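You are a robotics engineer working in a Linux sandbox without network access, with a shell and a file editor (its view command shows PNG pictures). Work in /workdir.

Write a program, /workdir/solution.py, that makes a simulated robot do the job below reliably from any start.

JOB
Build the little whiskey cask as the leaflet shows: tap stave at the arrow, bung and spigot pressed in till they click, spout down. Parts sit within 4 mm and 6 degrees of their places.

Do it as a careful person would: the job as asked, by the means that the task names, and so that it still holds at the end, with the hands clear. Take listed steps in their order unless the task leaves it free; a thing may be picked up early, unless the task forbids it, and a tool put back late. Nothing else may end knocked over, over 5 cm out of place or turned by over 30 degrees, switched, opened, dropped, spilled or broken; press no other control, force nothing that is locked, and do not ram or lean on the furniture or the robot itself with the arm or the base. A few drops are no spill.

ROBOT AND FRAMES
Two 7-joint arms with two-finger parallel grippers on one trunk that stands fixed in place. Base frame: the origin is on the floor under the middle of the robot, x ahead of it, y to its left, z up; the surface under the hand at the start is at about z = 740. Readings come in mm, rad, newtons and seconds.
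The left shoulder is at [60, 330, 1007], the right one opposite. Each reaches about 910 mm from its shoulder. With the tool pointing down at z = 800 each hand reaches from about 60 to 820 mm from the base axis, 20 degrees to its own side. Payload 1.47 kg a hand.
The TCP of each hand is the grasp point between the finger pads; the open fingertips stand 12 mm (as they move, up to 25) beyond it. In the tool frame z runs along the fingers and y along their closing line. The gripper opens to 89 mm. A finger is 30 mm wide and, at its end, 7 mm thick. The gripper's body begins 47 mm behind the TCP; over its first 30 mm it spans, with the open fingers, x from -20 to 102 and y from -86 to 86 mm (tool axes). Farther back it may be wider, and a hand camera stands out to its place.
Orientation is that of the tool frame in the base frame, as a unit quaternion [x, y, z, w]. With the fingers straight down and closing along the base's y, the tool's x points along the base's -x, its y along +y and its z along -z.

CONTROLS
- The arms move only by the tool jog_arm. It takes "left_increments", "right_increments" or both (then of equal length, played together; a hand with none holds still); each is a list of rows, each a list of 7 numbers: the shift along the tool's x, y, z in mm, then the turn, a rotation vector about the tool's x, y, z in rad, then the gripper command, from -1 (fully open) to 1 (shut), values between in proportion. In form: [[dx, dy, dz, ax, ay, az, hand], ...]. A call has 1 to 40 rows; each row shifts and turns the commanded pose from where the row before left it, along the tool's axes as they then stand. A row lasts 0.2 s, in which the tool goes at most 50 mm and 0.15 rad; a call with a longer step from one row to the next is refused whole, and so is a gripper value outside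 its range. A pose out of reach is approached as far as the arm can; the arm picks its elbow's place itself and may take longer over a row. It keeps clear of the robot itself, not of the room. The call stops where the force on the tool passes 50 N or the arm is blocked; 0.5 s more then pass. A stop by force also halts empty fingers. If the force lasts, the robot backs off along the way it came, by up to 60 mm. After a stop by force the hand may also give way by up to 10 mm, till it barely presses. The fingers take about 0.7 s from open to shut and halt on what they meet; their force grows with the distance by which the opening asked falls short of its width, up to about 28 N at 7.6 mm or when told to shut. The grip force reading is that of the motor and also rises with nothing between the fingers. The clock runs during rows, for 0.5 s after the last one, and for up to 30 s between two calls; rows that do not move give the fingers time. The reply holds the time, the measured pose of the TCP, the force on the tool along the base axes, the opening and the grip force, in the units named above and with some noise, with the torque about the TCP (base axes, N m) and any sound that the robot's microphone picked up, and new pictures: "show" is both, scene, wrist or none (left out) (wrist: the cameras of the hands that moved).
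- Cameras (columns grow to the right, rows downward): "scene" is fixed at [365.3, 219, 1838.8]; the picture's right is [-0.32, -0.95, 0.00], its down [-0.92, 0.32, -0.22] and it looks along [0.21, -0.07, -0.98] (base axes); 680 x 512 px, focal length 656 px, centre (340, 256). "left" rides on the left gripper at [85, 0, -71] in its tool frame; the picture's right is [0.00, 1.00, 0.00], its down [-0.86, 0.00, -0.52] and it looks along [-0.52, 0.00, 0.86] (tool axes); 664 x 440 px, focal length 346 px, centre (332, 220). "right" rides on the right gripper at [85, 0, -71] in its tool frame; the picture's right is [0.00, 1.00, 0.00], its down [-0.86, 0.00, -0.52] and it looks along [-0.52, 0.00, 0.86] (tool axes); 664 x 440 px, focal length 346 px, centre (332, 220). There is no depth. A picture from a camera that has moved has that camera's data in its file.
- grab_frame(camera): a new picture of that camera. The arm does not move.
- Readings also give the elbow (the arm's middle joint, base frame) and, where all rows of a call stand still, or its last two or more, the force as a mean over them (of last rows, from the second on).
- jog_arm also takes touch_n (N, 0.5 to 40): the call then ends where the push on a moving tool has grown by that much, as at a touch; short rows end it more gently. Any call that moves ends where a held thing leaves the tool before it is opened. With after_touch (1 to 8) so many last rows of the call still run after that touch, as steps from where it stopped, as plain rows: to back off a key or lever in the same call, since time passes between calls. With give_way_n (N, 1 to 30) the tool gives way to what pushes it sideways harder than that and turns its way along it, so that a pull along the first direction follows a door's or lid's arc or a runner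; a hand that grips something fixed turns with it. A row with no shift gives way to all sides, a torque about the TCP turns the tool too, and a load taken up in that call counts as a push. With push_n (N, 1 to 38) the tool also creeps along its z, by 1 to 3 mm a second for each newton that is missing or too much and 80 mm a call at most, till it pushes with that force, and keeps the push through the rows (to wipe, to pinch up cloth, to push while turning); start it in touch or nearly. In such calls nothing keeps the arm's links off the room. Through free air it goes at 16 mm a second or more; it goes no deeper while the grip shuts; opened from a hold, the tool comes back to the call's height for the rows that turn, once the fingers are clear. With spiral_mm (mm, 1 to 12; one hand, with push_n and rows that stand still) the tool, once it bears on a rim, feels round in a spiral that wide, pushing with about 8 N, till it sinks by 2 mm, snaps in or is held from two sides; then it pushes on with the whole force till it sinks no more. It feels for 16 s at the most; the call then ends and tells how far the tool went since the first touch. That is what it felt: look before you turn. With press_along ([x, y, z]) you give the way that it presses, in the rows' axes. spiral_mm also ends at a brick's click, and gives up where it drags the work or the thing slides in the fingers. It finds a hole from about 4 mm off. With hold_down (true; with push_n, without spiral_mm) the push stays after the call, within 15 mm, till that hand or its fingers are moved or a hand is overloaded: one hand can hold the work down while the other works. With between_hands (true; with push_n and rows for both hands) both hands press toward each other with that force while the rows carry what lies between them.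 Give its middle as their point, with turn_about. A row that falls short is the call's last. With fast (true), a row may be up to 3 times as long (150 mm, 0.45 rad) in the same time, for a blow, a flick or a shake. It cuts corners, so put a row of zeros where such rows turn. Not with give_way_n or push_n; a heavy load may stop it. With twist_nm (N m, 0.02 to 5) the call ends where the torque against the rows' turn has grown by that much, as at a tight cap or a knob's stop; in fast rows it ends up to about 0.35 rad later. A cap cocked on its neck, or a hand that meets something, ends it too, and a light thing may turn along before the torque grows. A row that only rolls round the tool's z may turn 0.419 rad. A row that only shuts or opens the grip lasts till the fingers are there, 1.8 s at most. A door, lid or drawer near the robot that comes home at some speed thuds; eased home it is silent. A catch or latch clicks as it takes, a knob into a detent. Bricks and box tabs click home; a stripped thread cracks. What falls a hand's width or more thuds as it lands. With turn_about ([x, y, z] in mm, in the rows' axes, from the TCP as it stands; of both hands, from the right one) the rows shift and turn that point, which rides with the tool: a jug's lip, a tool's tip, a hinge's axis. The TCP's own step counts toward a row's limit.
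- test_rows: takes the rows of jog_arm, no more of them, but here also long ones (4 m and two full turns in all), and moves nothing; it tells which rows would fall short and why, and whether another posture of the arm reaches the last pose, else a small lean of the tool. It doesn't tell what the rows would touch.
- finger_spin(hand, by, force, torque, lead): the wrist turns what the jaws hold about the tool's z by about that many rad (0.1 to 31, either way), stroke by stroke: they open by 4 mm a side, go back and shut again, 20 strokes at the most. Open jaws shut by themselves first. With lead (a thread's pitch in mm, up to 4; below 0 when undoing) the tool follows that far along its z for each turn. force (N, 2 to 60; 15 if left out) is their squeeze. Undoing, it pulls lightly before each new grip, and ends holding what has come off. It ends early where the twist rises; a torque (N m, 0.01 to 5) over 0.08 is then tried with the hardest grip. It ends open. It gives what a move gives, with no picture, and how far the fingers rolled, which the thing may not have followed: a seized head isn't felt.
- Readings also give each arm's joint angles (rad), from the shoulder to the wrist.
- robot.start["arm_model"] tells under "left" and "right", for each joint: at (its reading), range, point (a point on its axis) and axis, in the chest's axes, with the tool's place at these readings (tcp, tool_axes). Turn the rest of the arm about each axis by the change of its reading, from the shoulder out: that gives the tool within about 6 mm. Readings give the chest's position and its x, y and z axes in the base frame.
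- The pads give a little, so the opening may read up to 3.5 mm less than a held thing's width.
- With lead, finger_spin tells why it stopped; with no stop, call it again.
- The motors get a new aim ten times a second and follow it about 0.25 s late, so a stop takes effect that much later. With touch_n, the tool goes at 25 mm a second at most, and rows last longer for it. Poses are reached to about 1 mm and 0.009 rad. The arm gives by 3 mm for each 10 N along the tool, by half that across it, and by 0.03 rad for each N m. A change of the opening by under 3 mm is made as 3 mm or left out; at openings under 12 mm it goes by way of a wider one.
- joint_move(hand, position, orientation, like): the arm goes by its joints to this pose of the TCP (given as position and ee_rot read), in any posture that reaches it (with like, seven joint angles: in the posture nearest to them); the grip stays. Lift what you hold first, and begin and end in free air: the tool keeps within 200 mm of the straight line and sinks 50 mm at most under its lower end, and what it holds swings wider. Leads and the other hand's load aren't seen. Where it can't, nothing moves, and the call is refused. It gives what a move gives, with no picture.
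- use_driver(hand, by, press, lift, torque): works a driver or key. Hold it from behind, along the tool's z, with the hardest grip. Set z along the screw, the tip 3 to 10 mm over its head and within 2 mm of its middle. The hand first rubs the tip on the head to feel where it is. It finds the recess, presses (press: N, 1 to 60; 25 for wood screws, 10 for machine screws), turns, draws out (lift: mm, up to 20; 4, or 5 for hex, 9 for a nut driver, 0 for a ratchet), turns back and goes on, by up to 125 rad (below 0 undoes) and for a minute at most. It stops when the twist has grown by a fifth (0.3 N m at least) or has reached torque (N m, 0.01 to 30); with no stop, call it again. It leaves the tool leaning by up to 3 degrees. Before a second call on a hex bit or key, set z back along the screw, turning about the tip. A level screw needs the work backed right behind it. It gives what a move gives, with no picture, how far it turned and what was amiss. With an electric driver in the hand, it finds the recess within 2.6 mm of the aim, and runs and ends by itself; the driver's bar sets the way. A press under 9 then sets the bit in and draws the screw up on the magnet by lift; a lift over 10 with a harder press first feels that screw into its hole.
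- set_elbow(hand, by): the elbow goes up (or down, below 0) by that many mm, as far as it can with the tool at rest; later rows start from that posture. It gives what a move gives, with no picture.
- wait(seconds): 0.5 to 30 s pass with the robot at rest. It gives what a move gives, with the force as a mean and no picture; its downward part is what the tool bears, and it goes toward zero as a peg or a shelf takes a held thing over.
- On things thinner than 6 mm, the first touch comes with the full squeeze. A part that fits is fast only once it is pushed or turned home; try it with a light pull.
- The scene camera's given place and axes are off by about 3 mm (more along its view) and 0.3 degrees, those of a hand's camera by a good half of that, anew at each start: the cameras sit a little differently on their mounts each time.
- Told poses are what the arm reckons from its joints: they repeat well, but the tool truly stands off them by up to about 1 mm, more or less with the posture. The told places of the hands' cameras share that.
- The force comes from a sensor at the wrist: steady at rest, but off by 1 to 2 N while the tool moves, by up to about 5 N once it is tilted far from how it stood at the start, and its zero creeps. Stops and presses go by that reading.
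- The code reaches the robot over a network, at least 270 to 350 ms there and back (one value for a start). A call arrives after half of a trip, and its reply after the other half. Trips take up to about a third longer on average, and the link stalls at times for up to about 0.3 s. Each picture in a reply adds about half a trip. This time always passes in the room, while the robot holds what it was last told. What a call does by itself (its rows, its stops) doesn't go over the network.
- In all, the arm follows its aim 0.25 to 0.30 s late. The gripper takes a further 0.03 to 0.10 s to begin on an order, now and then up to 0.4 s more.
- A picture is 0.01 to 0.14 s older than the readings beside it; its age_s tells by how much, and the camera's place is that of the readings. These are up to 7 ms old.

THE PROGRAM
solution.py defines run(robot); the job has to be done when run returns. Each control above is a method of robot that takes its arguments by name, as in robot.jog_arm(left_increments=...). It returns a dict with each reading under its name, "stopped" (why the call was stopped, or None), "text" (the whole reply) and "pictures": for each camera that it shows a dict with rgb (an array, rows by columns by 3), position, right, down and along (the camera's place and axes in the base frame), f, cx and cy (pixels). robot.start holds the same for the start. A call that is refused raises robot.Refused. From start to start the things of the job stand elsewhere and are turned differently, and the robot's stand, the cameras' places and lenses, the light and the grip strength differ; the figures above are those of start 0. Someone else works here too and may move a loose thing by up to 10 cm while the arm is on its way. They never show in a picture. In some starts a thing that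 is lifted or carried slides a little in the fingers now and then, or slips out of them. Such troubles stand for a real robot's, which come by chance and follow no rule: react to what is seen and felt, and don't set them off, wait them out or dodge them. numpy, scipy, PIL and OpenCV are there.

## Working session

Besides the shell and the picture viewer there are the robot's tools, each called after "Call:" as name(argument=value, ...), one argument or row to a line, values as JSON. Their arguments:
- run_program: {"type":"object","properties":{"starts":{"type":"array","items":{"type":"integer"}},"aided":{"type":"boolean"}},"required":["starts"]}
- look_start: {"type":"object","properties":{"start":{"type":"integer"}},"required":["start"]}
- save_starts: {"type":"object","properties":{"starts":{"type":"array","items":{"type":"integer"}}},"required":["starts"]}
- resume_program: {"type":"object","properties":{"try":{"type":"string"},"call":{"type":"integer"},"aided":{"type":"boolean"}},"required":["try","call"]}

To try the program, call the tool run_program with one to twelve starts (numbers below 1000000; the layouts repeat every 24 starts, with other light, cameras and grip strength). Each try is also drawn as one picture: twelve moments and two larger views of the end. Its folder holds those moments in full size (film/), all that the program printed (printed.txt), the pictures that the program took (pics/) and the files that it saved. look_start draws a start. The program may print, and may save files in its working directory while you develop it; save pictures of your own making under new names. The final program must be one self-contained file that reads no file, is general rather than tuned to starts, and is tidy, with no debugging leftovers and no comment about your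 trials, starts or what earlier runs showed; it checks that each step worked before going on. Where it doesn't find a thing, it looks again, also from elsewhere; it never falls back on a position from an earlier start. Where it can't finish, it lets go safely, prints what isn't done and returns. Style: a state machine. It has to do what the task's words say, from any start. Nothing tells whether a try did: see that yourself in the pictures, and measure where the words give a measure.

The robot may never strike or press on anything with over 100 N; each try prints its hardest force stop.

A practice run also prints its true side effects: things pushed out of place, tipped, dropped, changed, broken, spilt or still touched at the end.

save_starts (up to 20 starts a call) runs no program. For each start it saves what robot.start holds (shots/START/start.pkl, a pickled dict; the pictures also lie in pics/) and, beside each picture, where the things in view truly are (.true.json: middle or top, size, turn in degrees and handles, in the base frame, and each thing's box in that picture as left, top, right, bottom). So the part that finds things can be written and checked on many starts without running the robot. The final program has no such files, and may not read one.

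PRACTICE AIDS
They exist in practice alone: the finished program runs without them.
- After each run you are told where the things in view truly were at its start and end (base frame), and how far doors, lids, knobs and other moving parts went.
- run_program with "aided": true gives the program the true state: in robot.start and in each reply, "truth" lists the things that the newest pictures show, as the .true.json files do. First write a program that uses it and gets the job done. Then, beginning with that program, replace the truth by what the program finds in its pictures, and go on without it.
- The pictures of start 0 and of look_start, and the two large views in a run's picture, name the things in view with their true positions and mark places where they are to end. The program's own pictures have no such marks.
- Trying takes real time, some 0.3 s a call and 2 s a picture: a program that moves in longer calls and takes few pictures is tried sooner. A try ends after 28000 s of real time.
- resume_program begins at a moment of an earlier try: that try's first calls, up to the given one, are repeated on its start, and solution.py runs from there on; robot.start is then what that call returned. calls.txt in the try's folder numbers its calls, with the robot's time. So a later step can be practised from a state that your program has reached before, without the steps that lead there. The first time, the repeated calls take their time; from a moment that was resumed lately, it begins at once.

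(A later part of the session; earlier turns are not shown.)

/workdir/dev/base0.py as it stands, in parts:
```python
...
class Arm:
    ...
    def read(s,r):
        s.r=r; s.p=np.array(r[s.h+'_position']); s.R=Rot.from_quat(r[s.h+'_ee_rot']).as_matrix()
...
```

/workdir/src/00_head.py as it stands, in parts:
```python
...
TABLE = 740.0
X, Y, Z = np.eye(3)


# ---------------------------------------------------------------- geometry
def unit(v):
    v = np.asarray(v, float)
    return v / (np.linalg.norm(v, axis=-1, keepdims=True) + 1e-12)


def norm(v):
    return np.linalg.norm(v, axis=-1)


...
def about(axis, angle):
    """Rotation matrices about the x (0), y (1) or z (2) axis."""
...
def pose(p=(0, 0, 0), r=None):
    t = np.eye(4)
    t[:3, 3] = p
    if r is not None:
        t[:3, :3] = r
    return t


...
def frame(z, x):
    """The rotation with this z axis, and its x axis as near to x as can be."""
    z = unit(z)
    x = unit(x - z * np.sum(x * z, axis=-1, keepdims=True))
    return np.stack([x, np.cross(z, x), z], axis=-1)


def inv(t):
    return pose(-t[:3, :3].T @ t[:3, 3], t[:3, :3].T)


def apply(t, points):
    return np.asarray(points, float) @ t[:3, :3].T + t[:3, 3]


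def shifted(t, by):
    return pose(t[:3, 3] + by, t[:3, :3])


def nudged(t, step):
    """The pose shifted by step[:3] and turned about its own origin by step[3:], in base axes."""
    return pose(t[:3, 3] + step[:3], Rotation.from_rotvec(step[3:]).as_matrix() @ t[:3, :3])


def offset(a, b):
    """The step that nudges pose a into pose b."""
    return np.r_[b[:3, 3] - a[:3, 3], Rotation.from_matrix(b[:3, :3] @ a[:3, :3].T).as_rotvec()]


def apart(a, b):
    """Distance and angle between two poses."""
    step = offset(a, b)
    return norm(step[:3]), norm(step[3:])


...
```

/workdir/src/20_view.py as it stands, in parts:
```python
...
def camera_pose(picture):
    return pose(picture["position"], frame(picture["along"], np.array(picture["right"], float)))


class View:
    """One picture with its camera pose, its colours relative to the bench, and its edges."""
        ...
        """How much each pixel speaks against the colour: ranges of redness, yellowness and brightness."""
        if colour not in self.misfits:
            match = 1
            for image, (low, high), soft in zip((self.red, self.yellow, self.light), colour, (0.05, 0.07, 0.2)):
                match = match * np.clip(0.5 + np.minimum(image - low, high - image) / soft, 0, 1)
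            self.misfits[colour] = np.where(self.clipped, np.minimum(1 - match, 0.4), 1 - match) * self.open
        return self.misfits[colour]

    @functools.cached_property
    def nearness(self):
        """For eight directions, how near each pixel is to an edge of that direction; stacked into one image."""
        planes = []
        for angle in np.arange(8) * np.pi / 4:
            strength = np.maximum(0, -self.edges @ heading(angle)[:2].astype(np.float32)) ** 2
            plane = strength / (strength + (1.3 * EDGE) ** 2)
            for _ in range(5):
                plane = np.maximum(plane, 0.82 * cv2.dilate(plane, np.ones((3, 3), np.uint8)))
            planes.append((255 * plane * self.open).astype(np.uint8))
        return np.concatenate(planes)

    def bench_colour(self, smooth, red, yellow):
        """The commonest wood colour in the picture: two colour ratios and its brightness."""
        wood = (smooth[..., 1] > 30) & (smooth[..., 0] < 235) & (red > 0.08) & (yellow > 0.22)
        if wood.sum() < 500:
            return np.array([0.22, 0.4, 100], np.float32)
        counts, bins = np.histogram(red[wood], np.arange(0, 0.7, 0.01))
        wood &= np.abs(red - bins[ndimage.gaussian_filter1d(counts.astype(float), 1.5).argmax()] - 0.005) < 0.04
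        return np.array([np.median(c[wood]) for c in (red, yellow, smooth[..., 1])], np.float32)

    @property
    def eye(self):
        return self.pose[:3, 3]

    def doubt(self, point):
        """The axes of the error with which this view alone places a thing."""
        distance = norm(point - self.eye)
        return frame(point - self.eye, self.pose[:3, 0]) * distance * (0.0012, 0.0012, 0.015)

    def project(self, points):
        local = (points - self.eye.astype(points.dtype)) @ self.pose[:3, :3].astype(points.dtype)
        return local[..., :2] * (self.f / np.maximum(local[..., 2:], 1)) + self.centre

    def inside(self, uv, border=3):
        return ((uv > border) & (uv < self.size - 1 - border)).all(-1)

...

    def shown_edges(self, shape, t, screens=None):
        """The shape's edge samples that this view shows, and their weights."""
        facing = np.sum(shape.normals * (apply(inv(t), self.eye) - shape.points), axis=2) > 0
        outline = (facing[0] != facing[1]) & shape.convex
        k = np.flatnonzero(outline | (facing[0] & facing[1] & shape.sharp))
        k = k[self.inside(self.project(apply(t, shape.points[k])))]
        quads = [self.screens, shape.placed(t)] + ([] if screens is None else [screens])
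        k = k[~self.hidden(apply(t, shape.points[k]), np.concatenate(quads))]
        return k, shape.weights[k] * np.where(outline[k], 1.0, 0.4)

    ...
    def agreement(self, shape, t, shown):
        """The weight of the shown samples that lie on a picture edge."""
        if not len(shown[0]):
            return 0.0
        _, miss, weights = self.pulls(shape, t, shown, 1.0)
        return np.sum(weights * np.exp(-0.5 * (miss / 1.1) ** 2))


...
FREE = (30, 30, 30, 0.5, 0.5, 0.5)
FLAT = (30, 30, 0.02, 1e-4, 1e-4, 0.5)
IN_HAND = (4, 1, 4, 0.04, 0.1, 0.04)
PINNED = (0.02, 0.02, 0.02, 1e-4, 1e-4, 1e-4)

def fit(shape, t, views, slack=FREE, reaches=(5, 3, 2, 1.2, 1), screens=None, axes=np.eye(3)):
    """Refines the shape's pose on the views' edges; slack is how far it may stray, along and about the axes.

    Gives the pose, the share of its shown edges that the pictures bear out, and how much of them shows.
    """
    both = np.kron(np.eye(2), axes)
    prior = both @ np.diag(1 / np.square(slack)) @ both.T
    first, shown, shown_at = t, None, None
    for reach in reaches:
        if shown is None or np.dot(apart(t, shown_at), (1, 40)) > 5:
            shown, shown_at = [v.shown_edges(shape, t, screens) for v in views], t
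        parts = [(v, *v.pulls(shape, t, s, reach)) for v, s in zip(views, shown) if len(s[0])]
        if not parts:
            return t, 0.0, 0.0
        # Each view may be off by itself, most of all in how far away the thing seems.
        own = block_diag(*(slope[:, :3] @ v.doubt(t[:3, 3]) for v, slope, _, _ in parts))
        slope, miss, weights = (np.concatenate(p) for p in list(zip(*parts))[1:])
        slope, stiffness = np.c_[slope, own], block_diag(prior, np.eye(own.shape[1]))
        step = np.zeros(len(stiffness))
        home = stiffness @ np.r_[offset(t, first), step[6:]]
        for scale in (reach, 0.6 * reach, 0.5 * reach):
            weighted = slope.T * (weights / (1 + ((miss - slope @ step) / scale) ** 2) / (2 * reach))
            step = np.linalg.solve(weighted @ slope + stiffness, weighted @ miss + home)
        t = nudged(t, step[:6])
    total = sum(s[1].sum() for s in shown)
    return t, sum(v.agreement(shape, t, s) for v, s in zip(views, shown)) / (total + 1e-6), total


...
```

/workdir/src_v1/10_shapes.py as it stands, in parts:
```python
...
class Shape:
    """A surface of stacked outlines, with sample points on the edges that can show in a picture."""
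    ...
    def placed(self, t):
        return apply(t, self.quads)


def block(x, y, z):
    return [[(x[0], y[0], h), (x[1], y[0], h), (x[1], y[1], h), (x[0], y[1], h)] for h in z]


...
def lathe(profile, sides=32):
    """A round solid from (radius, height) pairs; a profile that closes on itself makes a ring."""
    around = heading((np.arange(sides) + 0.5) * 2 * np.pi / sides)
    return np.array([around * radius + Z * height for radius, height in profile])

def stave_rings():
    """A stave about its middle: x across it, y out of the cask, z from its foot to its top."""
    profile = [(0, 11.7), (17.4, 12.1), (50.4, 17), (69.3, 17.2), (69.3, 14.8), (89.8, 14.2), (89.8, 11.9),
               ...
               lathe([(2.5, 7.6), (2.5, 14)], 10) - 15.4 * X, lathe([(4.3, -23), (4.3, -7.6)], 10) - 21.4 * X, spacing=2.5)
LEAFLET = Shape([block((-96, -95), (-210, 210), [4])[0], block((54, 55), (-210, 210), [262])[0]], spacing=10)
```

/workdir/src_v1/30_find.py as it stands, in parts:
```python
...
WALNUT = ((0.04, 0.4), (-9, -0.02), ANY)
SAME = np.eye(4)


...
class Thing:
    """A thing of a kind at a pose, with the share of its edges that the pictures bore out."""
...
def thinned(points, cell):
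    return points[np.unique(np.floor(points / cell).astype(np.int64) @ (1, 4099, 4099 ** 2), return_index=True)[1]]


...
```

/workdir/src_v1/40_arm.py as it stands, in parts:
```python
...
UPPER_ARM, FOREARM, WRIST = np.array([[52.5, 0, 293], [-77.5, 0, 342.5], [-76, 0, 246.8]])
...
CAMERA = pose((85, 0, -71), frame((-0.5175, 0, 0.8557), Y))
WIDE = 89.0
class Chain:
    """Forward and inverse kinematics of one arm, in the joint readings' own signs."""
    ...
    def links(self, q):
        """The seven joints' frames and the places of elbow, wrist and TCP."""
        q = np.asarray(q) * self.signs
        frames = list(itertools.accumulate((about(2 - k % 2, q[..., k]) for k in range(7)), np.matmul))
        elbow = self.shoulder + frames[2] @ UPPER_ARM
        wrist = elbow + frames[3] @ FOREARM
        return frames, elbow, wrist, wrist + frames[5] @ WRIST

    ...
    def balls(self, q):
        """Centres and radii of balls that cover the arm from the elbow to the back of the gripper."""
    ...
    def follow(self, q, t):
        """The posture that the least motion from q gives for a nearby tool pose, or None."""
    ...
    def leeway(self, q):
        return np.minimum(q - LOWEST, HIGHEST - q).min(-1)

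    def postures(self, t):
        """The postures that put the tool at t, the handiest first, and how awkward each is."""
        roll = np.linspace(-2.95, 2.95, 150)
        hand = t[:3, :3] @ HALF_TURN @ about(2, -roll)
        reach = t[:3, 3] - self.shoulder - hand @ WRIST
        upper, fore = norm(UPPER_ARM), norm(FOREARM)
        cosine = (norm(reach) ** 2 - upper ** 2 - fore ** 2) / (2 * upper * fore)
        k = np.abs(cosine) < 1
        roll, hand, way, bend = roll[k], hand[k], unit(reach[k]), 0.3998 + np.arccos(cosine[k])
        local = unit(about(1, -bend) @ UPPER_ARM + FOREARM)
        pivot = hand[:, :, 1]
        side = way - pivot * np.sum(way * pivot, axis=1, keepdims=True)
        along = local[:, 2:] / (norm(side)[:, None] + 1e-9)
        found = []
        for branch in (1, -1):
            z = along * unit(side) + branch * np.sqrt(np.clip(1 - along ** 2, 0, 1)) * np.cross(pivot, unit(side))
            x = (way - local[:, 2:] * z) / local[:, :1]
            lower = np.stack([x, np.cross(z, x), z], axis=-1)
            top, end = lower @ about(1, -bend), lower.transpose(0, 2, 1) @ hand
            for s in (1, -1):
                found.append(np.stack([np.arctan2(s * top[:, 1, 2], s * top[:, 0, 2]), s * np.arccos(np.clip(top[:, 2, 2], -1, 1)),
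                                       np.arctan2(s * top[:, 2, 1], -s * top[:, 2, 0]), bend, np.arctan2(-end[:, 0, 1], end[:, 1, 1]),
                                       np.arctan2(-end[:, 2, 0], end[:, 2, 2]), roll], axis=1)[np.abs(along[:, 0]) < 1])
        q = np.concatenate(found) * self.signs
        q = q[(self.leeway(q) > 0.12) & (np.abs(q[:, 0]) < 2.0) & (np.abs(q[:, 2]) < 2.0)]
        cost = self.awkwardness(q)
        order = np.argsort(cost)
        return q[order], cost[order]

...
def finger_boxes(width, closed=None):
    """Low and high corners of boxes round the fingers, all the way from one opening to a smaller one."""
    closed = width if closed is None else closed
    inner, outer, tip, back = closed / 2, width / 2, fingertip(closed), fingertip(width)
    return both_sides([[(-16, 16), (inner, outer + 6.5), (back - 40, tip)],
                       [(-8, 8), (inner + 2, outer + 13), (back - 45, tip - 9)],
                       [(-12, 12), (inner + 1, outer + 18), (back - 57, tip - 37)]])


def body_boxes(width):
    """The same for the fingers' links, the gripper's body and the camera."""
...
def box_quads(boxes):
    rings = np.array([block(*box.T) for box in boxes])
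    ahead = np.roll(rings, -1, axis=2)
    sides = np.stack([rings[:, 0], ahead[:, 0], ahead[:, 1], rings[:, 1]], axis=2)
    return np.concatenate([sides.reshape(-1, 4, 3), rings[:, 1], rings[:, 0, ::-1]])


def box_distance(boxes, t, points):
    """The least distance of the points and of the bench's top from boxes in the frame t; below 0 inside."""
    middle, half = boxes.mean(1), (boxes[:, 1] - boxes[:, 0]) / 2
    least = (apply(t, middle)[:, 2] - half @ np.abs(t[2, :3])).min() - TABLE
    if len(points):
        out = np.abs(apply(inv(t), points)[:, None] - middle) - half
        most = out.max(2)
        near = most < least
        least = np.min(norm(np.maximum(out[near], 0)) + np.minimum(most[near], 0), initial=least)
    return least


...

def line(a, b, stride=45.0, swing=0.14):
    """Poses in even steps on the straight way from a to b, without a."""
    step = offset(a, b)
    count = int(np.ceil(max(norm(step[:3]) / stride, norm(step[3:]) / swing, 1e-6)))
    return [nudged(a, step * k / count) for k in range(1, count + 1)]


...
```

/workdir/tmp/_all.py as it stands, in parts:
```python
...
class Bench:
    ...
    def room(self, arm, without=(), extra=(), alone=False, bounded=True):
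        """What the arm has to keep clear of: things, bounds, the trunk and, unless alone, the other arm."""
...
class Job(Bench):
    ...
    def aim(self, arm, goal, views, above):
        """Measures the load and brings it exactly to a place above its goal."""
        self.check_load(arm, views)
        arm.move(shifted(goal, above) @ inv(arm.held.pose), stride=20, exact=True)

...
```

View /workdir/tmp/a.png

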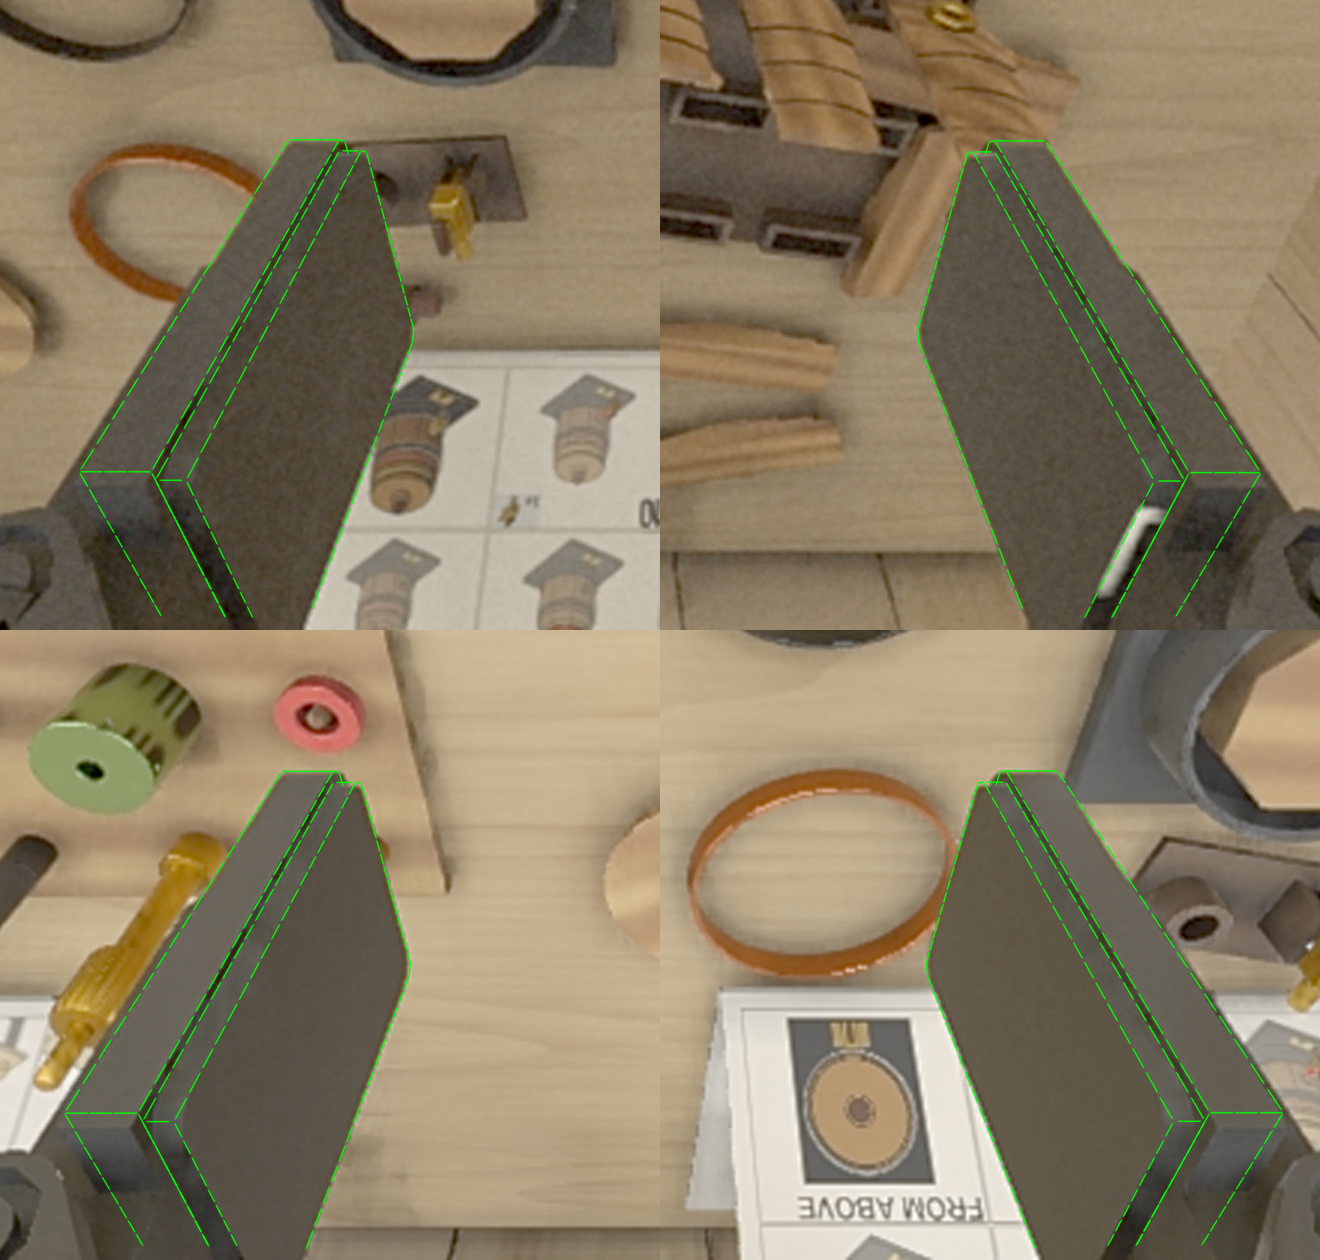

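```bash
cd /workdir; python3 - <<'E'
def sub(f,a,b):
    s=open(f).read(); assert s.count(a)==1,(f,a[:60],s.count(a)); open(f,'w').write(s.replace(a,b))
s=open('src/20_view.py').read()
s=s[:s.index('def fit(shape')]+'''def best_step(parts, prior, home, reach):
    """A robust least-squares step; parts are (Jacobian, misses, weights, Jacobian by that view's own error)."""
    slope, miss, weights = (np.concatenate(p) for p in list(zip(*parts))[:3])
    own = block_diag(*(part[3] for part in parts))
    slope, stiffness = np.c_[slope, own], block_diag(prior, np.eye(own.shape[1]))
    step = np.zeros(len(stiffness))
    pull = stiffness @ np.r_[home, step[len(home):]]
    for scale in (reach, 0.6 * reach, 0.5 * reach):
        weighted = slope.T * (weights / (1 + ((miss - slope @ step) / scale) ** 2) / (2 * reach))
        step = np.linalg.solve(weighted @ slope + stiffness, weighted @ miss + pull)
    return step[:len(home)]


def fit(shape, t, views, slack=FREE, reaches=(5, 3, 2, 1.2, 1), screens=None, axes=np.eye(3)):
    """Refines the shape's pose on the views' edges; slack is how far it may stray, along and about the axes.

    Gives the pose, the share of its shown edges that the pictures bear out, and how much of them shows.
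    """
    both = np.kron(np.eye(2), axes)
    prior = both @ np.diag(1 / np.square(slack)) @ both.T
    first, shown, shown_at = t, None, None
    for reach in reaches:
        if shown is None or np.dot(apart(t, shown_at), (1, 40)) > 5:
            shown, shown_at = [v.shown_edges(shape, t, screens) for v in views], t
        pulls = [(v, *v.pulls(shape, t, s, reach)) for v, s in zip(views, shown) if len(s[0])]
        if not pulls:
            return t, 0.0, 0.0
        parts = [(slope, miss, weights, slope[:, :3] @ v.doubt(t[:3, 3])) for v, slope, miss, weights in pulls]
        t = nudged(t, best_step(parts, prior, offset(t, first), reach))
    total = sum(s[1].sum() for s in shown)
    return t, sum(v.agreement(shape, t, s) for v, s in zip(views, shown)) / (total + 1e-6), total


def calibrate(shape, t, views, mount, screens, slack=FLAT, tool=None):
    """Finds how a hand's camera sits on its mount from views of one thing.

    With tool, the pose of the tool in the told camera's frame, the open fingers serve as a second mark.
    """
    prior = np.diag(1 / np.square(np.r_[slack, [2.0] * 3, [0.004] * 3, [0.15] * 3, [0.01] * 3]))
    first, fingers, trust = t, np.eye(4), 2 / len(views)
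    for reach in (5, 3, 2, 1.5, 1.2, 1):
        parts = []
        for v in views:
            v.pose = v.told @ mount
            marks = [(shape, t, v.shown_edges(shape, t, screens))]
            if tool is not None:
                k, weights = v.shown_edges(FINGERS, v.told @ tool @ fingers, bare=True)
                marks.append((FINGERS, v.told @ tool @ fingers, (k, trust * weights * (FINGERS.points[k, 2] > -24))))
            for mark, at, shown in marks:
                if len(shown[0]):
                    slope, miss, weights = v.pulls(mark, at, shown, reach)
                    lever = slope[:, 3:] + np.cross(at[:3, 3] - v.eye, slope[:, :3])
                    by_mount = -np.c_[slope[:, :3], lever] @ np.kron(np.eye(2), v.told[:3, :3])
                    by_fingers = slope @ np.kron(np.eye(2), at[:3, :3]) * (mark is FINGERS)
                    slope = slope * (mark is shape)
                    own = slope[:, :3] @ v.doubt(t[:3, 3]) * (len(views) > 1)
                    parts.append((np.c_[slope, by_mount, by_fingers], miss, weights, own))
        if parts:
            step = best_step(parts, prior, np.r_[offset(t, first), offset(mount, SAME), offset(fingers, SAME)], reach)
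            t, mount, fingers = nudged(t, step[:6]), nudged(mount, step[6:12]), nudged(fingers, step[12:])
    for v in views:
        v.pose = v.told @ mount
    return t, mount


'''
open('src/20_view.py','w').write(s)
sub('src/20_view.py','''    def shown_edges(self, shape, t, screens=None):
        """The shape's edge samples that this view shows, and their weights."""''','''    def shown_edges(self, shape, t, screens=None, bare=False):
        """The shape's edge samples that this view shows, and their weights; bare leaves out the hands' screens."""''')
sub('src/20_view.py','''        quads = [self.screens, shape.placed(t)] + ([] if screens is None else [screens])''','''        quads = [shape.placed(t)] + [self.screens] * (not bare) + [screens] * (screens is not None)''')
sub('src/20_view.py','''IN_HAND = (4, 1, 4,''','''IN_HAND = (3, 0.3, 3,''')
sub('src/30_find.py','SAME = np.eye(4)\n','')
sub('src/00_head.py','X, Y, Z = np.eye(3)\n','X, Y, Z = np.eye(3)\nSAME = np.eye(4)\n')
sub('src/10_shapes.py','''spacing=10)



''','''spacing=10)
# The open fingertips in the tool's frame: a pad on a plate.
FINGERS = Shape(*(block((-half, half), span, (-27, tip - 1)) + block((1 - half, half - 1), span, [tip])
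                  for half, inner, outer, tip in ((14.5, 44.35, 46.55, 11.15), (15.5, 46.55, 51.7, 11.7))
                  for span in ((inner, outer), (-outer, -inner))), spacing=2.5)


''')
sub('src/10_shapes.py','''for radius, height in profile])

def''','''for radius, height in profile])


def''')
sub('src/30_find.py','''    @functools.cached_property
    def tree(self):''','''    @functools.cached_property
    def dots(self):
        """Fewer such points, enough to keep a hand or an arm clear of it."""
        return thinned(self.skin, 6.0)

    @functools.cached_property
    def tree(self):''')
sub('src/30_find.py','''    @property
    def tilt(self):''','''    @property
    def dots(self):
        return apply(self.pose, self.kind.dots)

    @property
    def tilt(self):''')
s=open('src/40_arm.py').read()
a=s.index('def box_distance');b=s.index('def line(')
s=s[:a]+'''def box_distance(boxes, t, points, within):
    """The least distance of points (3, n) from boxes in the frame t, up to within; below 0 inside."""
    local = t[:3, :3].T.astype(np.float32) @ points - (t[:3, 3] @ t[:3, :3]).astype(np.float32)[:, None]
    low, high = (boxes[:, 0].min(0) - within)[:, None], (boxes[:, 1].max(0) + within)[:, None]
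    local = local[:, ((local > low) & (local < high)).all(0)]
    out = np.abs(local[:, None] - boxes.mean(1).T[..., None]) - (boxes[:, 1] - boxes[:, 0]).T[..., None] / 2
    most = np.maximum(np.maximum(out[0], out[1]), out[2])
    near = most < within
    return np.min(np.sqrt(np.square(np.maximum(out[:, near], 0)).sum(0)) + np.minimum(most[near], 0), initial=within)


class Room:
    """Everything that a hand, its load and its arm have to keep clear of: things, further points, and balls."""

    def __init__(self, things, points, balls):
        self.things, self.points, self.balls = things, points, balls
        self.tree = cKDTree(np.concatenate([points] + [thing.dots for thing in things]))
        self.patches = {}

    @functools.cached_property
    def fine(self):
        return np.concatenate([self.points] + [thing.skin for thing in self.things]).astype(np.float32)

    def patch(self, t, fine):
        """The points (3, n) near the tool: close-set ones for the fingers, or fewer for all of the hand."""
        key = (fine, *np.round(t[:3, 3] / 40))
        if key not in self.patches:
            points = self.fine if fine else self.tree.data
            near = (np.abs(points - 40 * np.array(key[1:], np.float32)) < (105 if fine else 240)).all(1)
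            self.patches[key] = np.ascontiguousarray(points[near].T, np.float32)
        return self.patches[key]

    def distance(self, boxes, t, within, fine=False):
        middle, half = boxes.mean(1), (boxes[:, 1] - boxes[:, 0]) / 2
        centres, radii = self.balls
        to_balls = norm(np.maximum(0, np.abs(apply(inv(t), centres)[:, None] - middle) - half)).min(1) - radii
        to_bench = apply(t, middle)[:, 2] - half @ np.abs(t[2, :3]) - TABLE
        return min(box_distance(boxes, t, self.patch(t, fine), within), to_balls.min(), to_bench.min())

    def fingers(self, t, width, closed=None, within=4.0):
        return self.distance(finger_boxes(width, closed), t, within, fine=True)

    def body(self, t, width, within=25.0):
        return self.distance(body_boxes(width), t, within) - 2

    def arm(self, chain, q):
        centres, radii = chain.balls(q)
        least = np.minimum(self.tree.query(centres, distance_upper_bound=130)[0], centres[..., 2] - TABLE)
        least = np.minimum(least, (norm(centres[..., None, :] - self.balls[0]) - self.balls[1]).min(-1))
        return (least - radii).min(-1)

    def load(self, t, held, within=25.0):
        if held is None:
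            return within
        dots = apply(t @ held.pose, held.kind.dots[::2])
        centres, radii = self.balls
        return min(within, self.tree.query(dots, distance_upper_bound=within + 3)[0].min() - 3, dots[:, 2].min() - TABLE,
                   (norm(dots[::4, None] - centres) - radii).min())

    def sight(self, eye, target):
        """Whether nothing stands in the line of sight, short of the target itself."""
        ray = target + unit(eye - target) * np.arange(35, norm(eye - target), 6)[:, None]
        return (self.tree.query(ray, distance_upper_bound=8)[0].min() > 7
                and (norm(ray[:, None] - self.balls[0]) > self.balls[1]).all())

    def whole(self, chain, q, width, held):
        """The clearance of arm, hand and load in a posture, up to 25 mm."""
        t = chain.tool(q)
        return min(self.arm(chain, q), self.body(t, width), self.load(t, held), self.distance(finger_boxes(width), t, 25.0))

    @functools.cached_property
    def relief(self):
        """The height of whatever is on the bench, in cells of 2 mm."""
        heights = np.full((600, 900), TABLE, np.float32)
        np.maximum.at(heights, self.cells(self.fine), self.fine[:, 2])
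        return heights

    @staticmethod
    def cells(points):
        return np.clip(points[..., 0] // 2, 0, 599).astype(int), np.clip(points[..., 1] // 2 + 450, 0, 899).astype(int)

    def buried(self, points):
        """How far each point is under the top of what is there."""
        return self.relief[self.cells(points)] - points[..., 2]


'''+s[b:]
s=s.replace('''[[(-16, 16), (inner, outer + 6.5), (back - 40, tip)],''','''[[(-15.6, 15.6), (inner, outer + 7), (back - 40, tip)],''')
s=s.replace('''    def postures(self, t):''','''    def slack(self, t):
        """How much farther out the arm could have the tool than at each of the poses t."""
        way = t[..., :3, 2]
        reach = t[..., :3, 3] - self.shoulder - WRIST[2] * way
        along = np.sum(reach * way, axis=-1)
        return norm(UPPER_ARM) + norm(FOREARM) - np.hypot(along, norm(reach - along[..., None] * way) + WRIST[0])

    def postures(self, t):''')
open('src/40_arm.py','w').write(s)
E
cat > src/50_move.py <<'E'
# ---------------------------------------------------------------- moving an arm

class Trouble(Exception):
    """A step didn't work out; the job goes on by looking again."""


class Arm:
    """One arm: its readings, its camera, what it holds, and its moves."""

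    def __init__(self, robot, side, reading):
        self.robot, self.side, self.reading = robot, side, reading
        self.chain = Chain(side, reading)
        self.camera = inv(self.tool) @ camera_pose(reading["pictures"][side])
        self.mount = np.eye(4)  # the camera's true pose in its told frame
        self.post = None  # the same, trued up on the stand, for as long as the arm stays still to watch
        self.aim, self.landings = self.tool, 2  # the commanded pose, and how many free moves bear it out
        self.trail = []  # the poses that lead back into free air
        self.opening = WIDE
        self.held = None  # a Thing with its pose in the tool's frame
        self.held_width = 0.0
        self.clicked = False
        self.other = None

    @property
    def tool(self):
        return pose(self.reading[self.side + "_position"], Rotation.from_quat(self.reading[self.side + "_ee_rot"]).as_matrix())

    @property
    def q(self):
        return np.array(self.reading[self.side + "_joint angles"], float)

    @property
    def width(self):
        return float(np.clip(self.reading[self.side + "_width"], 0, WIDE))

    @property
    def force(self):
        return np.array(self.reading[self.side + "_force"], float)

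    @property
    def holds(self):
        return self.held is not None and self.width > 0.45 * self.held_width - 1

    @property
    def load(self):
        """What it holds, in the base frame."""
        return Thing(self.held.kind, self.tool @ self.held.pose, self.held.score)

    def boxes(self):
        return np.concatenate([finger_boxes(self.width), body_boxes(self.width)])

    def call(self, control, **arguments):
        try:
            reply = getattr(self.robot, control)(**arguments)
        except self.robot.Refused as refusal:
            raise Trouble(f"{control} was refused: {refusal}")
        self.reading.update({name: value for name, value in reply.items() if name != "pictures"})
        self.clicked |= "click" in reply["text"]
        self.post = None
        return reply

    def check_hold(self):
        if self.held is not None and not self.holds:
            raise Trouble(f"the {self.held.kind.name} slipped out of the {self.side} hand")

    def snap(self):
        """A new view from the hand's camera, with both hands and the other arm screened off."""
        picture = self.robot.grab_frame(camera=self.side)["pictures"][self.side]
        tool = camera_pose(picture) @ inv(self.camera)
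        self.reading[self.side + "_position"] = tool[:3, 3]
        self.reading[self.side + "_ee_rot"] = Rotation.from_matrix(tool[:3, :3]).as_quat()
        centres, radii = self.other.chain.balls(self.other.q)
        cubes = centres[:, None] + 0.8 * radii[:, None, None] * np.array([[-1], [1]])
        screens = [apply(self.tool, box_quads(self.boxes()[:11])), box_quads(cubes), apply(self.other.tool, box_quads(self.other.boxes()))]
        return View(picture, self.mount if self.post is None else self.post, screens)

    def jog(self, poses, **options):
        """Plays the poses as rows; gives the reason of a stop, or None."""
        grip = float(np.clip(1 - 2 * self.opening / WIDE, -1, 1))
        for first in range(0, len(poses), 40):
            some = poses[first:first + 40]
            steps = [inv(a) @ b for a, b in zip([self.aim] + some, some)]
            rows = [[*step[:3, 3].tolist(), *Rotation.from_matrix(step[:3, :3]).as_rotvec().tolist(), grip] for step in steps]
            stopped = self.call("jog_arm", **{self.side + "_increments": rows}, **options)["stopped"]
            # Each move lands a little off at random, so the commanded pose is reckoned and only eased toward the reading.
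            self.landings = 0 if stopped or "push_n" in options else self.landings + 1
            self.aim = nudged(some[-1], offset(some[-1], self.tool) * max(0.3, 1 / (self.landings + 1)))
            self.check_hold()
            if stopped:
                return stopped
        return None

    def move(self, goal, stride=40.0, exact=False):
        """Straight to the goal through free air."""
        self.trail.append(self.tool)
        stopped = self.jog(line(self.aim, goal, stride))
        for _ in range(2 * exact):
            if not stopped and 0.9 < np.dot(apart(self.tool, goal), (1, 100)) < 15:
                stopped = self.jog([goal])
        if stopped or np.dot(apart(self.tool, goal), (1, 100)) > 15:
            self.aim = self.tool
            raise Trouble(f"the {self.side} hand didn't get there: {stopped or 'out of reach'}")

    def feel(self, goal, touch=5.0, stride=3.0):
        """Slowly toward the goal till something pushes back; gives how much of the way is left."""
        start = self.tool
        self.trail.append(start)
        self.jog(line(self.aim, goal, stride, 0.03), touch_n=touch)
        return float((goal - self.tool)[:3, 3] @ unit((goal - start)[:3, 3]))

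    def press(self, way, force, poses):
        """Plays the poses while pushing along a direction with so many newtons."""
        self.jog(poses, push_n=force, press_along=(way @ self.aim[:3, :3]).tolist())

    def grip(self, opening):
        self.opening = float(np.clip(opening, 0, WIDE))
        self.jog([self.aim])

    def retreat(self):
        """Back the way it came, into free air."""
        way, self.trail = [self.aim] + self.trail[::-1], []
        self.jog([t for a, b in zip(way, way[1:]) for t in line(a, b, 12)])

    def glides(self, room, goal):
        """The posture in which a straight move to the goal ends, if that move is clear."""
        q, path = self.q, [self.q]
        for t in line(self.tool, goal, 20, 0.1):
            q = self.chain.follow(q, t)
            if q is None or np.abs(q - path[-1]).max() > 0.25:
                return None
            path.append(q)
        return q if self.clear(room, path) else None

    def clear(self, room, path):
        """Whether a row of postures keeps its distance, which may be small only near its ends."""
        width = max(self.width, self.opening)
        first, last = (room.whole(self.chain, q, width, self.held) for q in (path[0], path[-1]))
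        return all(room.whole(self.chain, path[k], width, self.held) > min(18, first - 1 + 3 * k, last - 1 + 3 * (len(path) - 1 - k))
                   for k in sorted(range(len(path)), key=lambda k: (k % 4, abs(2 * k - len(path)))))

    def sweep(self, a, b):
        """Postures on the joints' straight way from a to b."""
        count = int(np.abs(b - a) @ (700, 700, 450, 550, 300, 380, 130) / 45) + 3
        return np.linspace(a, b, count)

    def raised(self, q, by):
        t = self.chain.tool(q)
        inward = unit((self.chain.shoulder - t[:3, 3]) * (1, 1, 0)) * 0.4 * by * (q[3] < 1.3)
        for step in line(t, shifted(t, by * Z + inward), 25):
            q = self.chain.follow(q, step) if q is not None else None
        return q

    def route(self, room, goal):
        """Postures to pass through on a clear way to the goal posture."""
        start, random = self.q, np.random.default_rng(0)
        ends = [[q for q in (end, self.raised(end, 70), self.raised(end, 150)) if q is not None] for end in (start, goal)]
        middle = (ends[0][-1] + ends[1][-1]) / 2
        vias = [middle * (1, 1, 0.5, 1, 0.5, 1, 1) - (0, lift, 0, 0, 0, 0, 0) + random.normal(size=7) * spread
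                for lift, spread in [(0.25, 0), (0.5, 0), (0.8, 0)] + [(0.4, 0.35)] * 30]
        vias = [q for q in vias if self.chain.leeway(q) > 0.2]
        known = {}

        def passable(a, b):
            key = a.tobytes() + b.tobytes()
            if key not in known:
                known[key] = a is b or self.clear(room, self.sweep(a, b))
            return known[key]

        for via in [None] + vias:
            if via is not None and room.whole(self.chain, via, self.opening, self.held) < 20:
                continue
            for a, b in itertools.product(*ends):
                way = [start, a] + ([] if via is None else [via]) + [b, goal]
                if all(passable(*leg) for leg in zip(way, way[1:])):
                    return [q for before, q in zip(way, way[1:]) if q is not before]
        raise Trouble(f"no clear way for the {self.side} arm")

    def swing(self, goal):
        """By the joints to a posture, in halves where the tool would stray far from the straight line."""
        path = self.chain.links(np.linspace(self.q, goal, 13))[3]
        if norm(path - np.linspace(path[0], path[-1], 13)).max() > 150 or path[:, 2].min() < path[[0, -1], 2].min() - 35:
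            self.swing((self.q + goal) / 2)
        t = self.chain.tool(goal)
        stopped = self.call("joint_move", hand=self.side, position=t[:3, 3].tolist(),
                            orientation=Rotation.from_matrix(t[:3, :3]).as_quat().tolist(), like=goal.tolist())["stopped"]
        self.aim, self.landings = (self.tool, 0) if stopped else (nudged(t, offset(t, self.tool) / 2), 1)
        self.check_hold()
        if stopped:
            raise Trouble(f"the {self.side} arm was stopped: {stopped}")

    def travel(self, room, goal):
        """To a posture, or one much like it, clear of the room."""
        t, self.trail = self.chain.tool(goal), []
        glide = self.glides(room, t) if apart(self.tool, t)[1] < 1.2 else None
        if glide is not None and np.abs(glide - goal).max() < 0.45:
            self.move(t)
            self.trail = []
            if np.abs(self.q - goal).max() < 0.7:
                return
        for q in self.route(room, goal):
            self.swing(q)

    def posture(self, room, t, onward=(), near=0.15):
        """The handiest clear posture for a tool pose from which the onward poses can be reached, and its cost."""
        if self.chain.slack(np.array([t, *onward])).min() < 1:
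            return None, np.inf
        postures, costs = self.chain.postures(t)
        if not len(postures):
            return None, np.inf
        costs = costs + near * np.abs(postures - self.q).max(1)
        k = np.argsort(costs)[:60]
        gaps = room.arm(self.chain, postures[k])
        costs = costs[k] + np.clip(30 - gaps, 0, None) / 15 + 1e3 * (gaps < 8)
        for j in np.argsort(costs)[:9:4]:
            q = postures[k[j]] if costs[j] < 1e3 else None
            for a, b in zip([t, *onward], onward):
                for step in line(a, b, 30):
                    q = self.chain.follow(q, step) if q is not None else None
                if q is not None and room.arm(self.chain, q) < 8:
                    q = None
            if q is not None:
                return postures[k[j]], costs[j]
        return None, np.inf

    def viewpoint(self, room, hiders, target, eyes):
        """The handiest clear posture that has the camera look at the target from one of the eyes (place, cost)."""
        best, least = None, np.inf
        for eye, extra in sorted(eyes, key=lambda option: option[1]):
            if extra < least and hiders.sight(eye, target):
                for roll in np.arange(12) * np.pi / 6:
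                    t = pose(eye, frame(target - eye, np.cross(Z, target - eye) + 1e-3 * Y) @ about(2, roll)) @ inv(CAMERA)
                    q, cost = self.posture(room, t, near=0.5)
                    if cost + extra < least and room.whole(self.chain, q, self.opening, self.held) > 15:
                        best, least = q, cost + extra
        return best


E
```

```text
Traceback (most recent call last):
  File "<stdin>", line 78, in <module>
  File "<stdin>", line 2, in sub
AssertionError: ('src/10_shapes.py', 'spacing=10)\n\n\n\n', 0)
```

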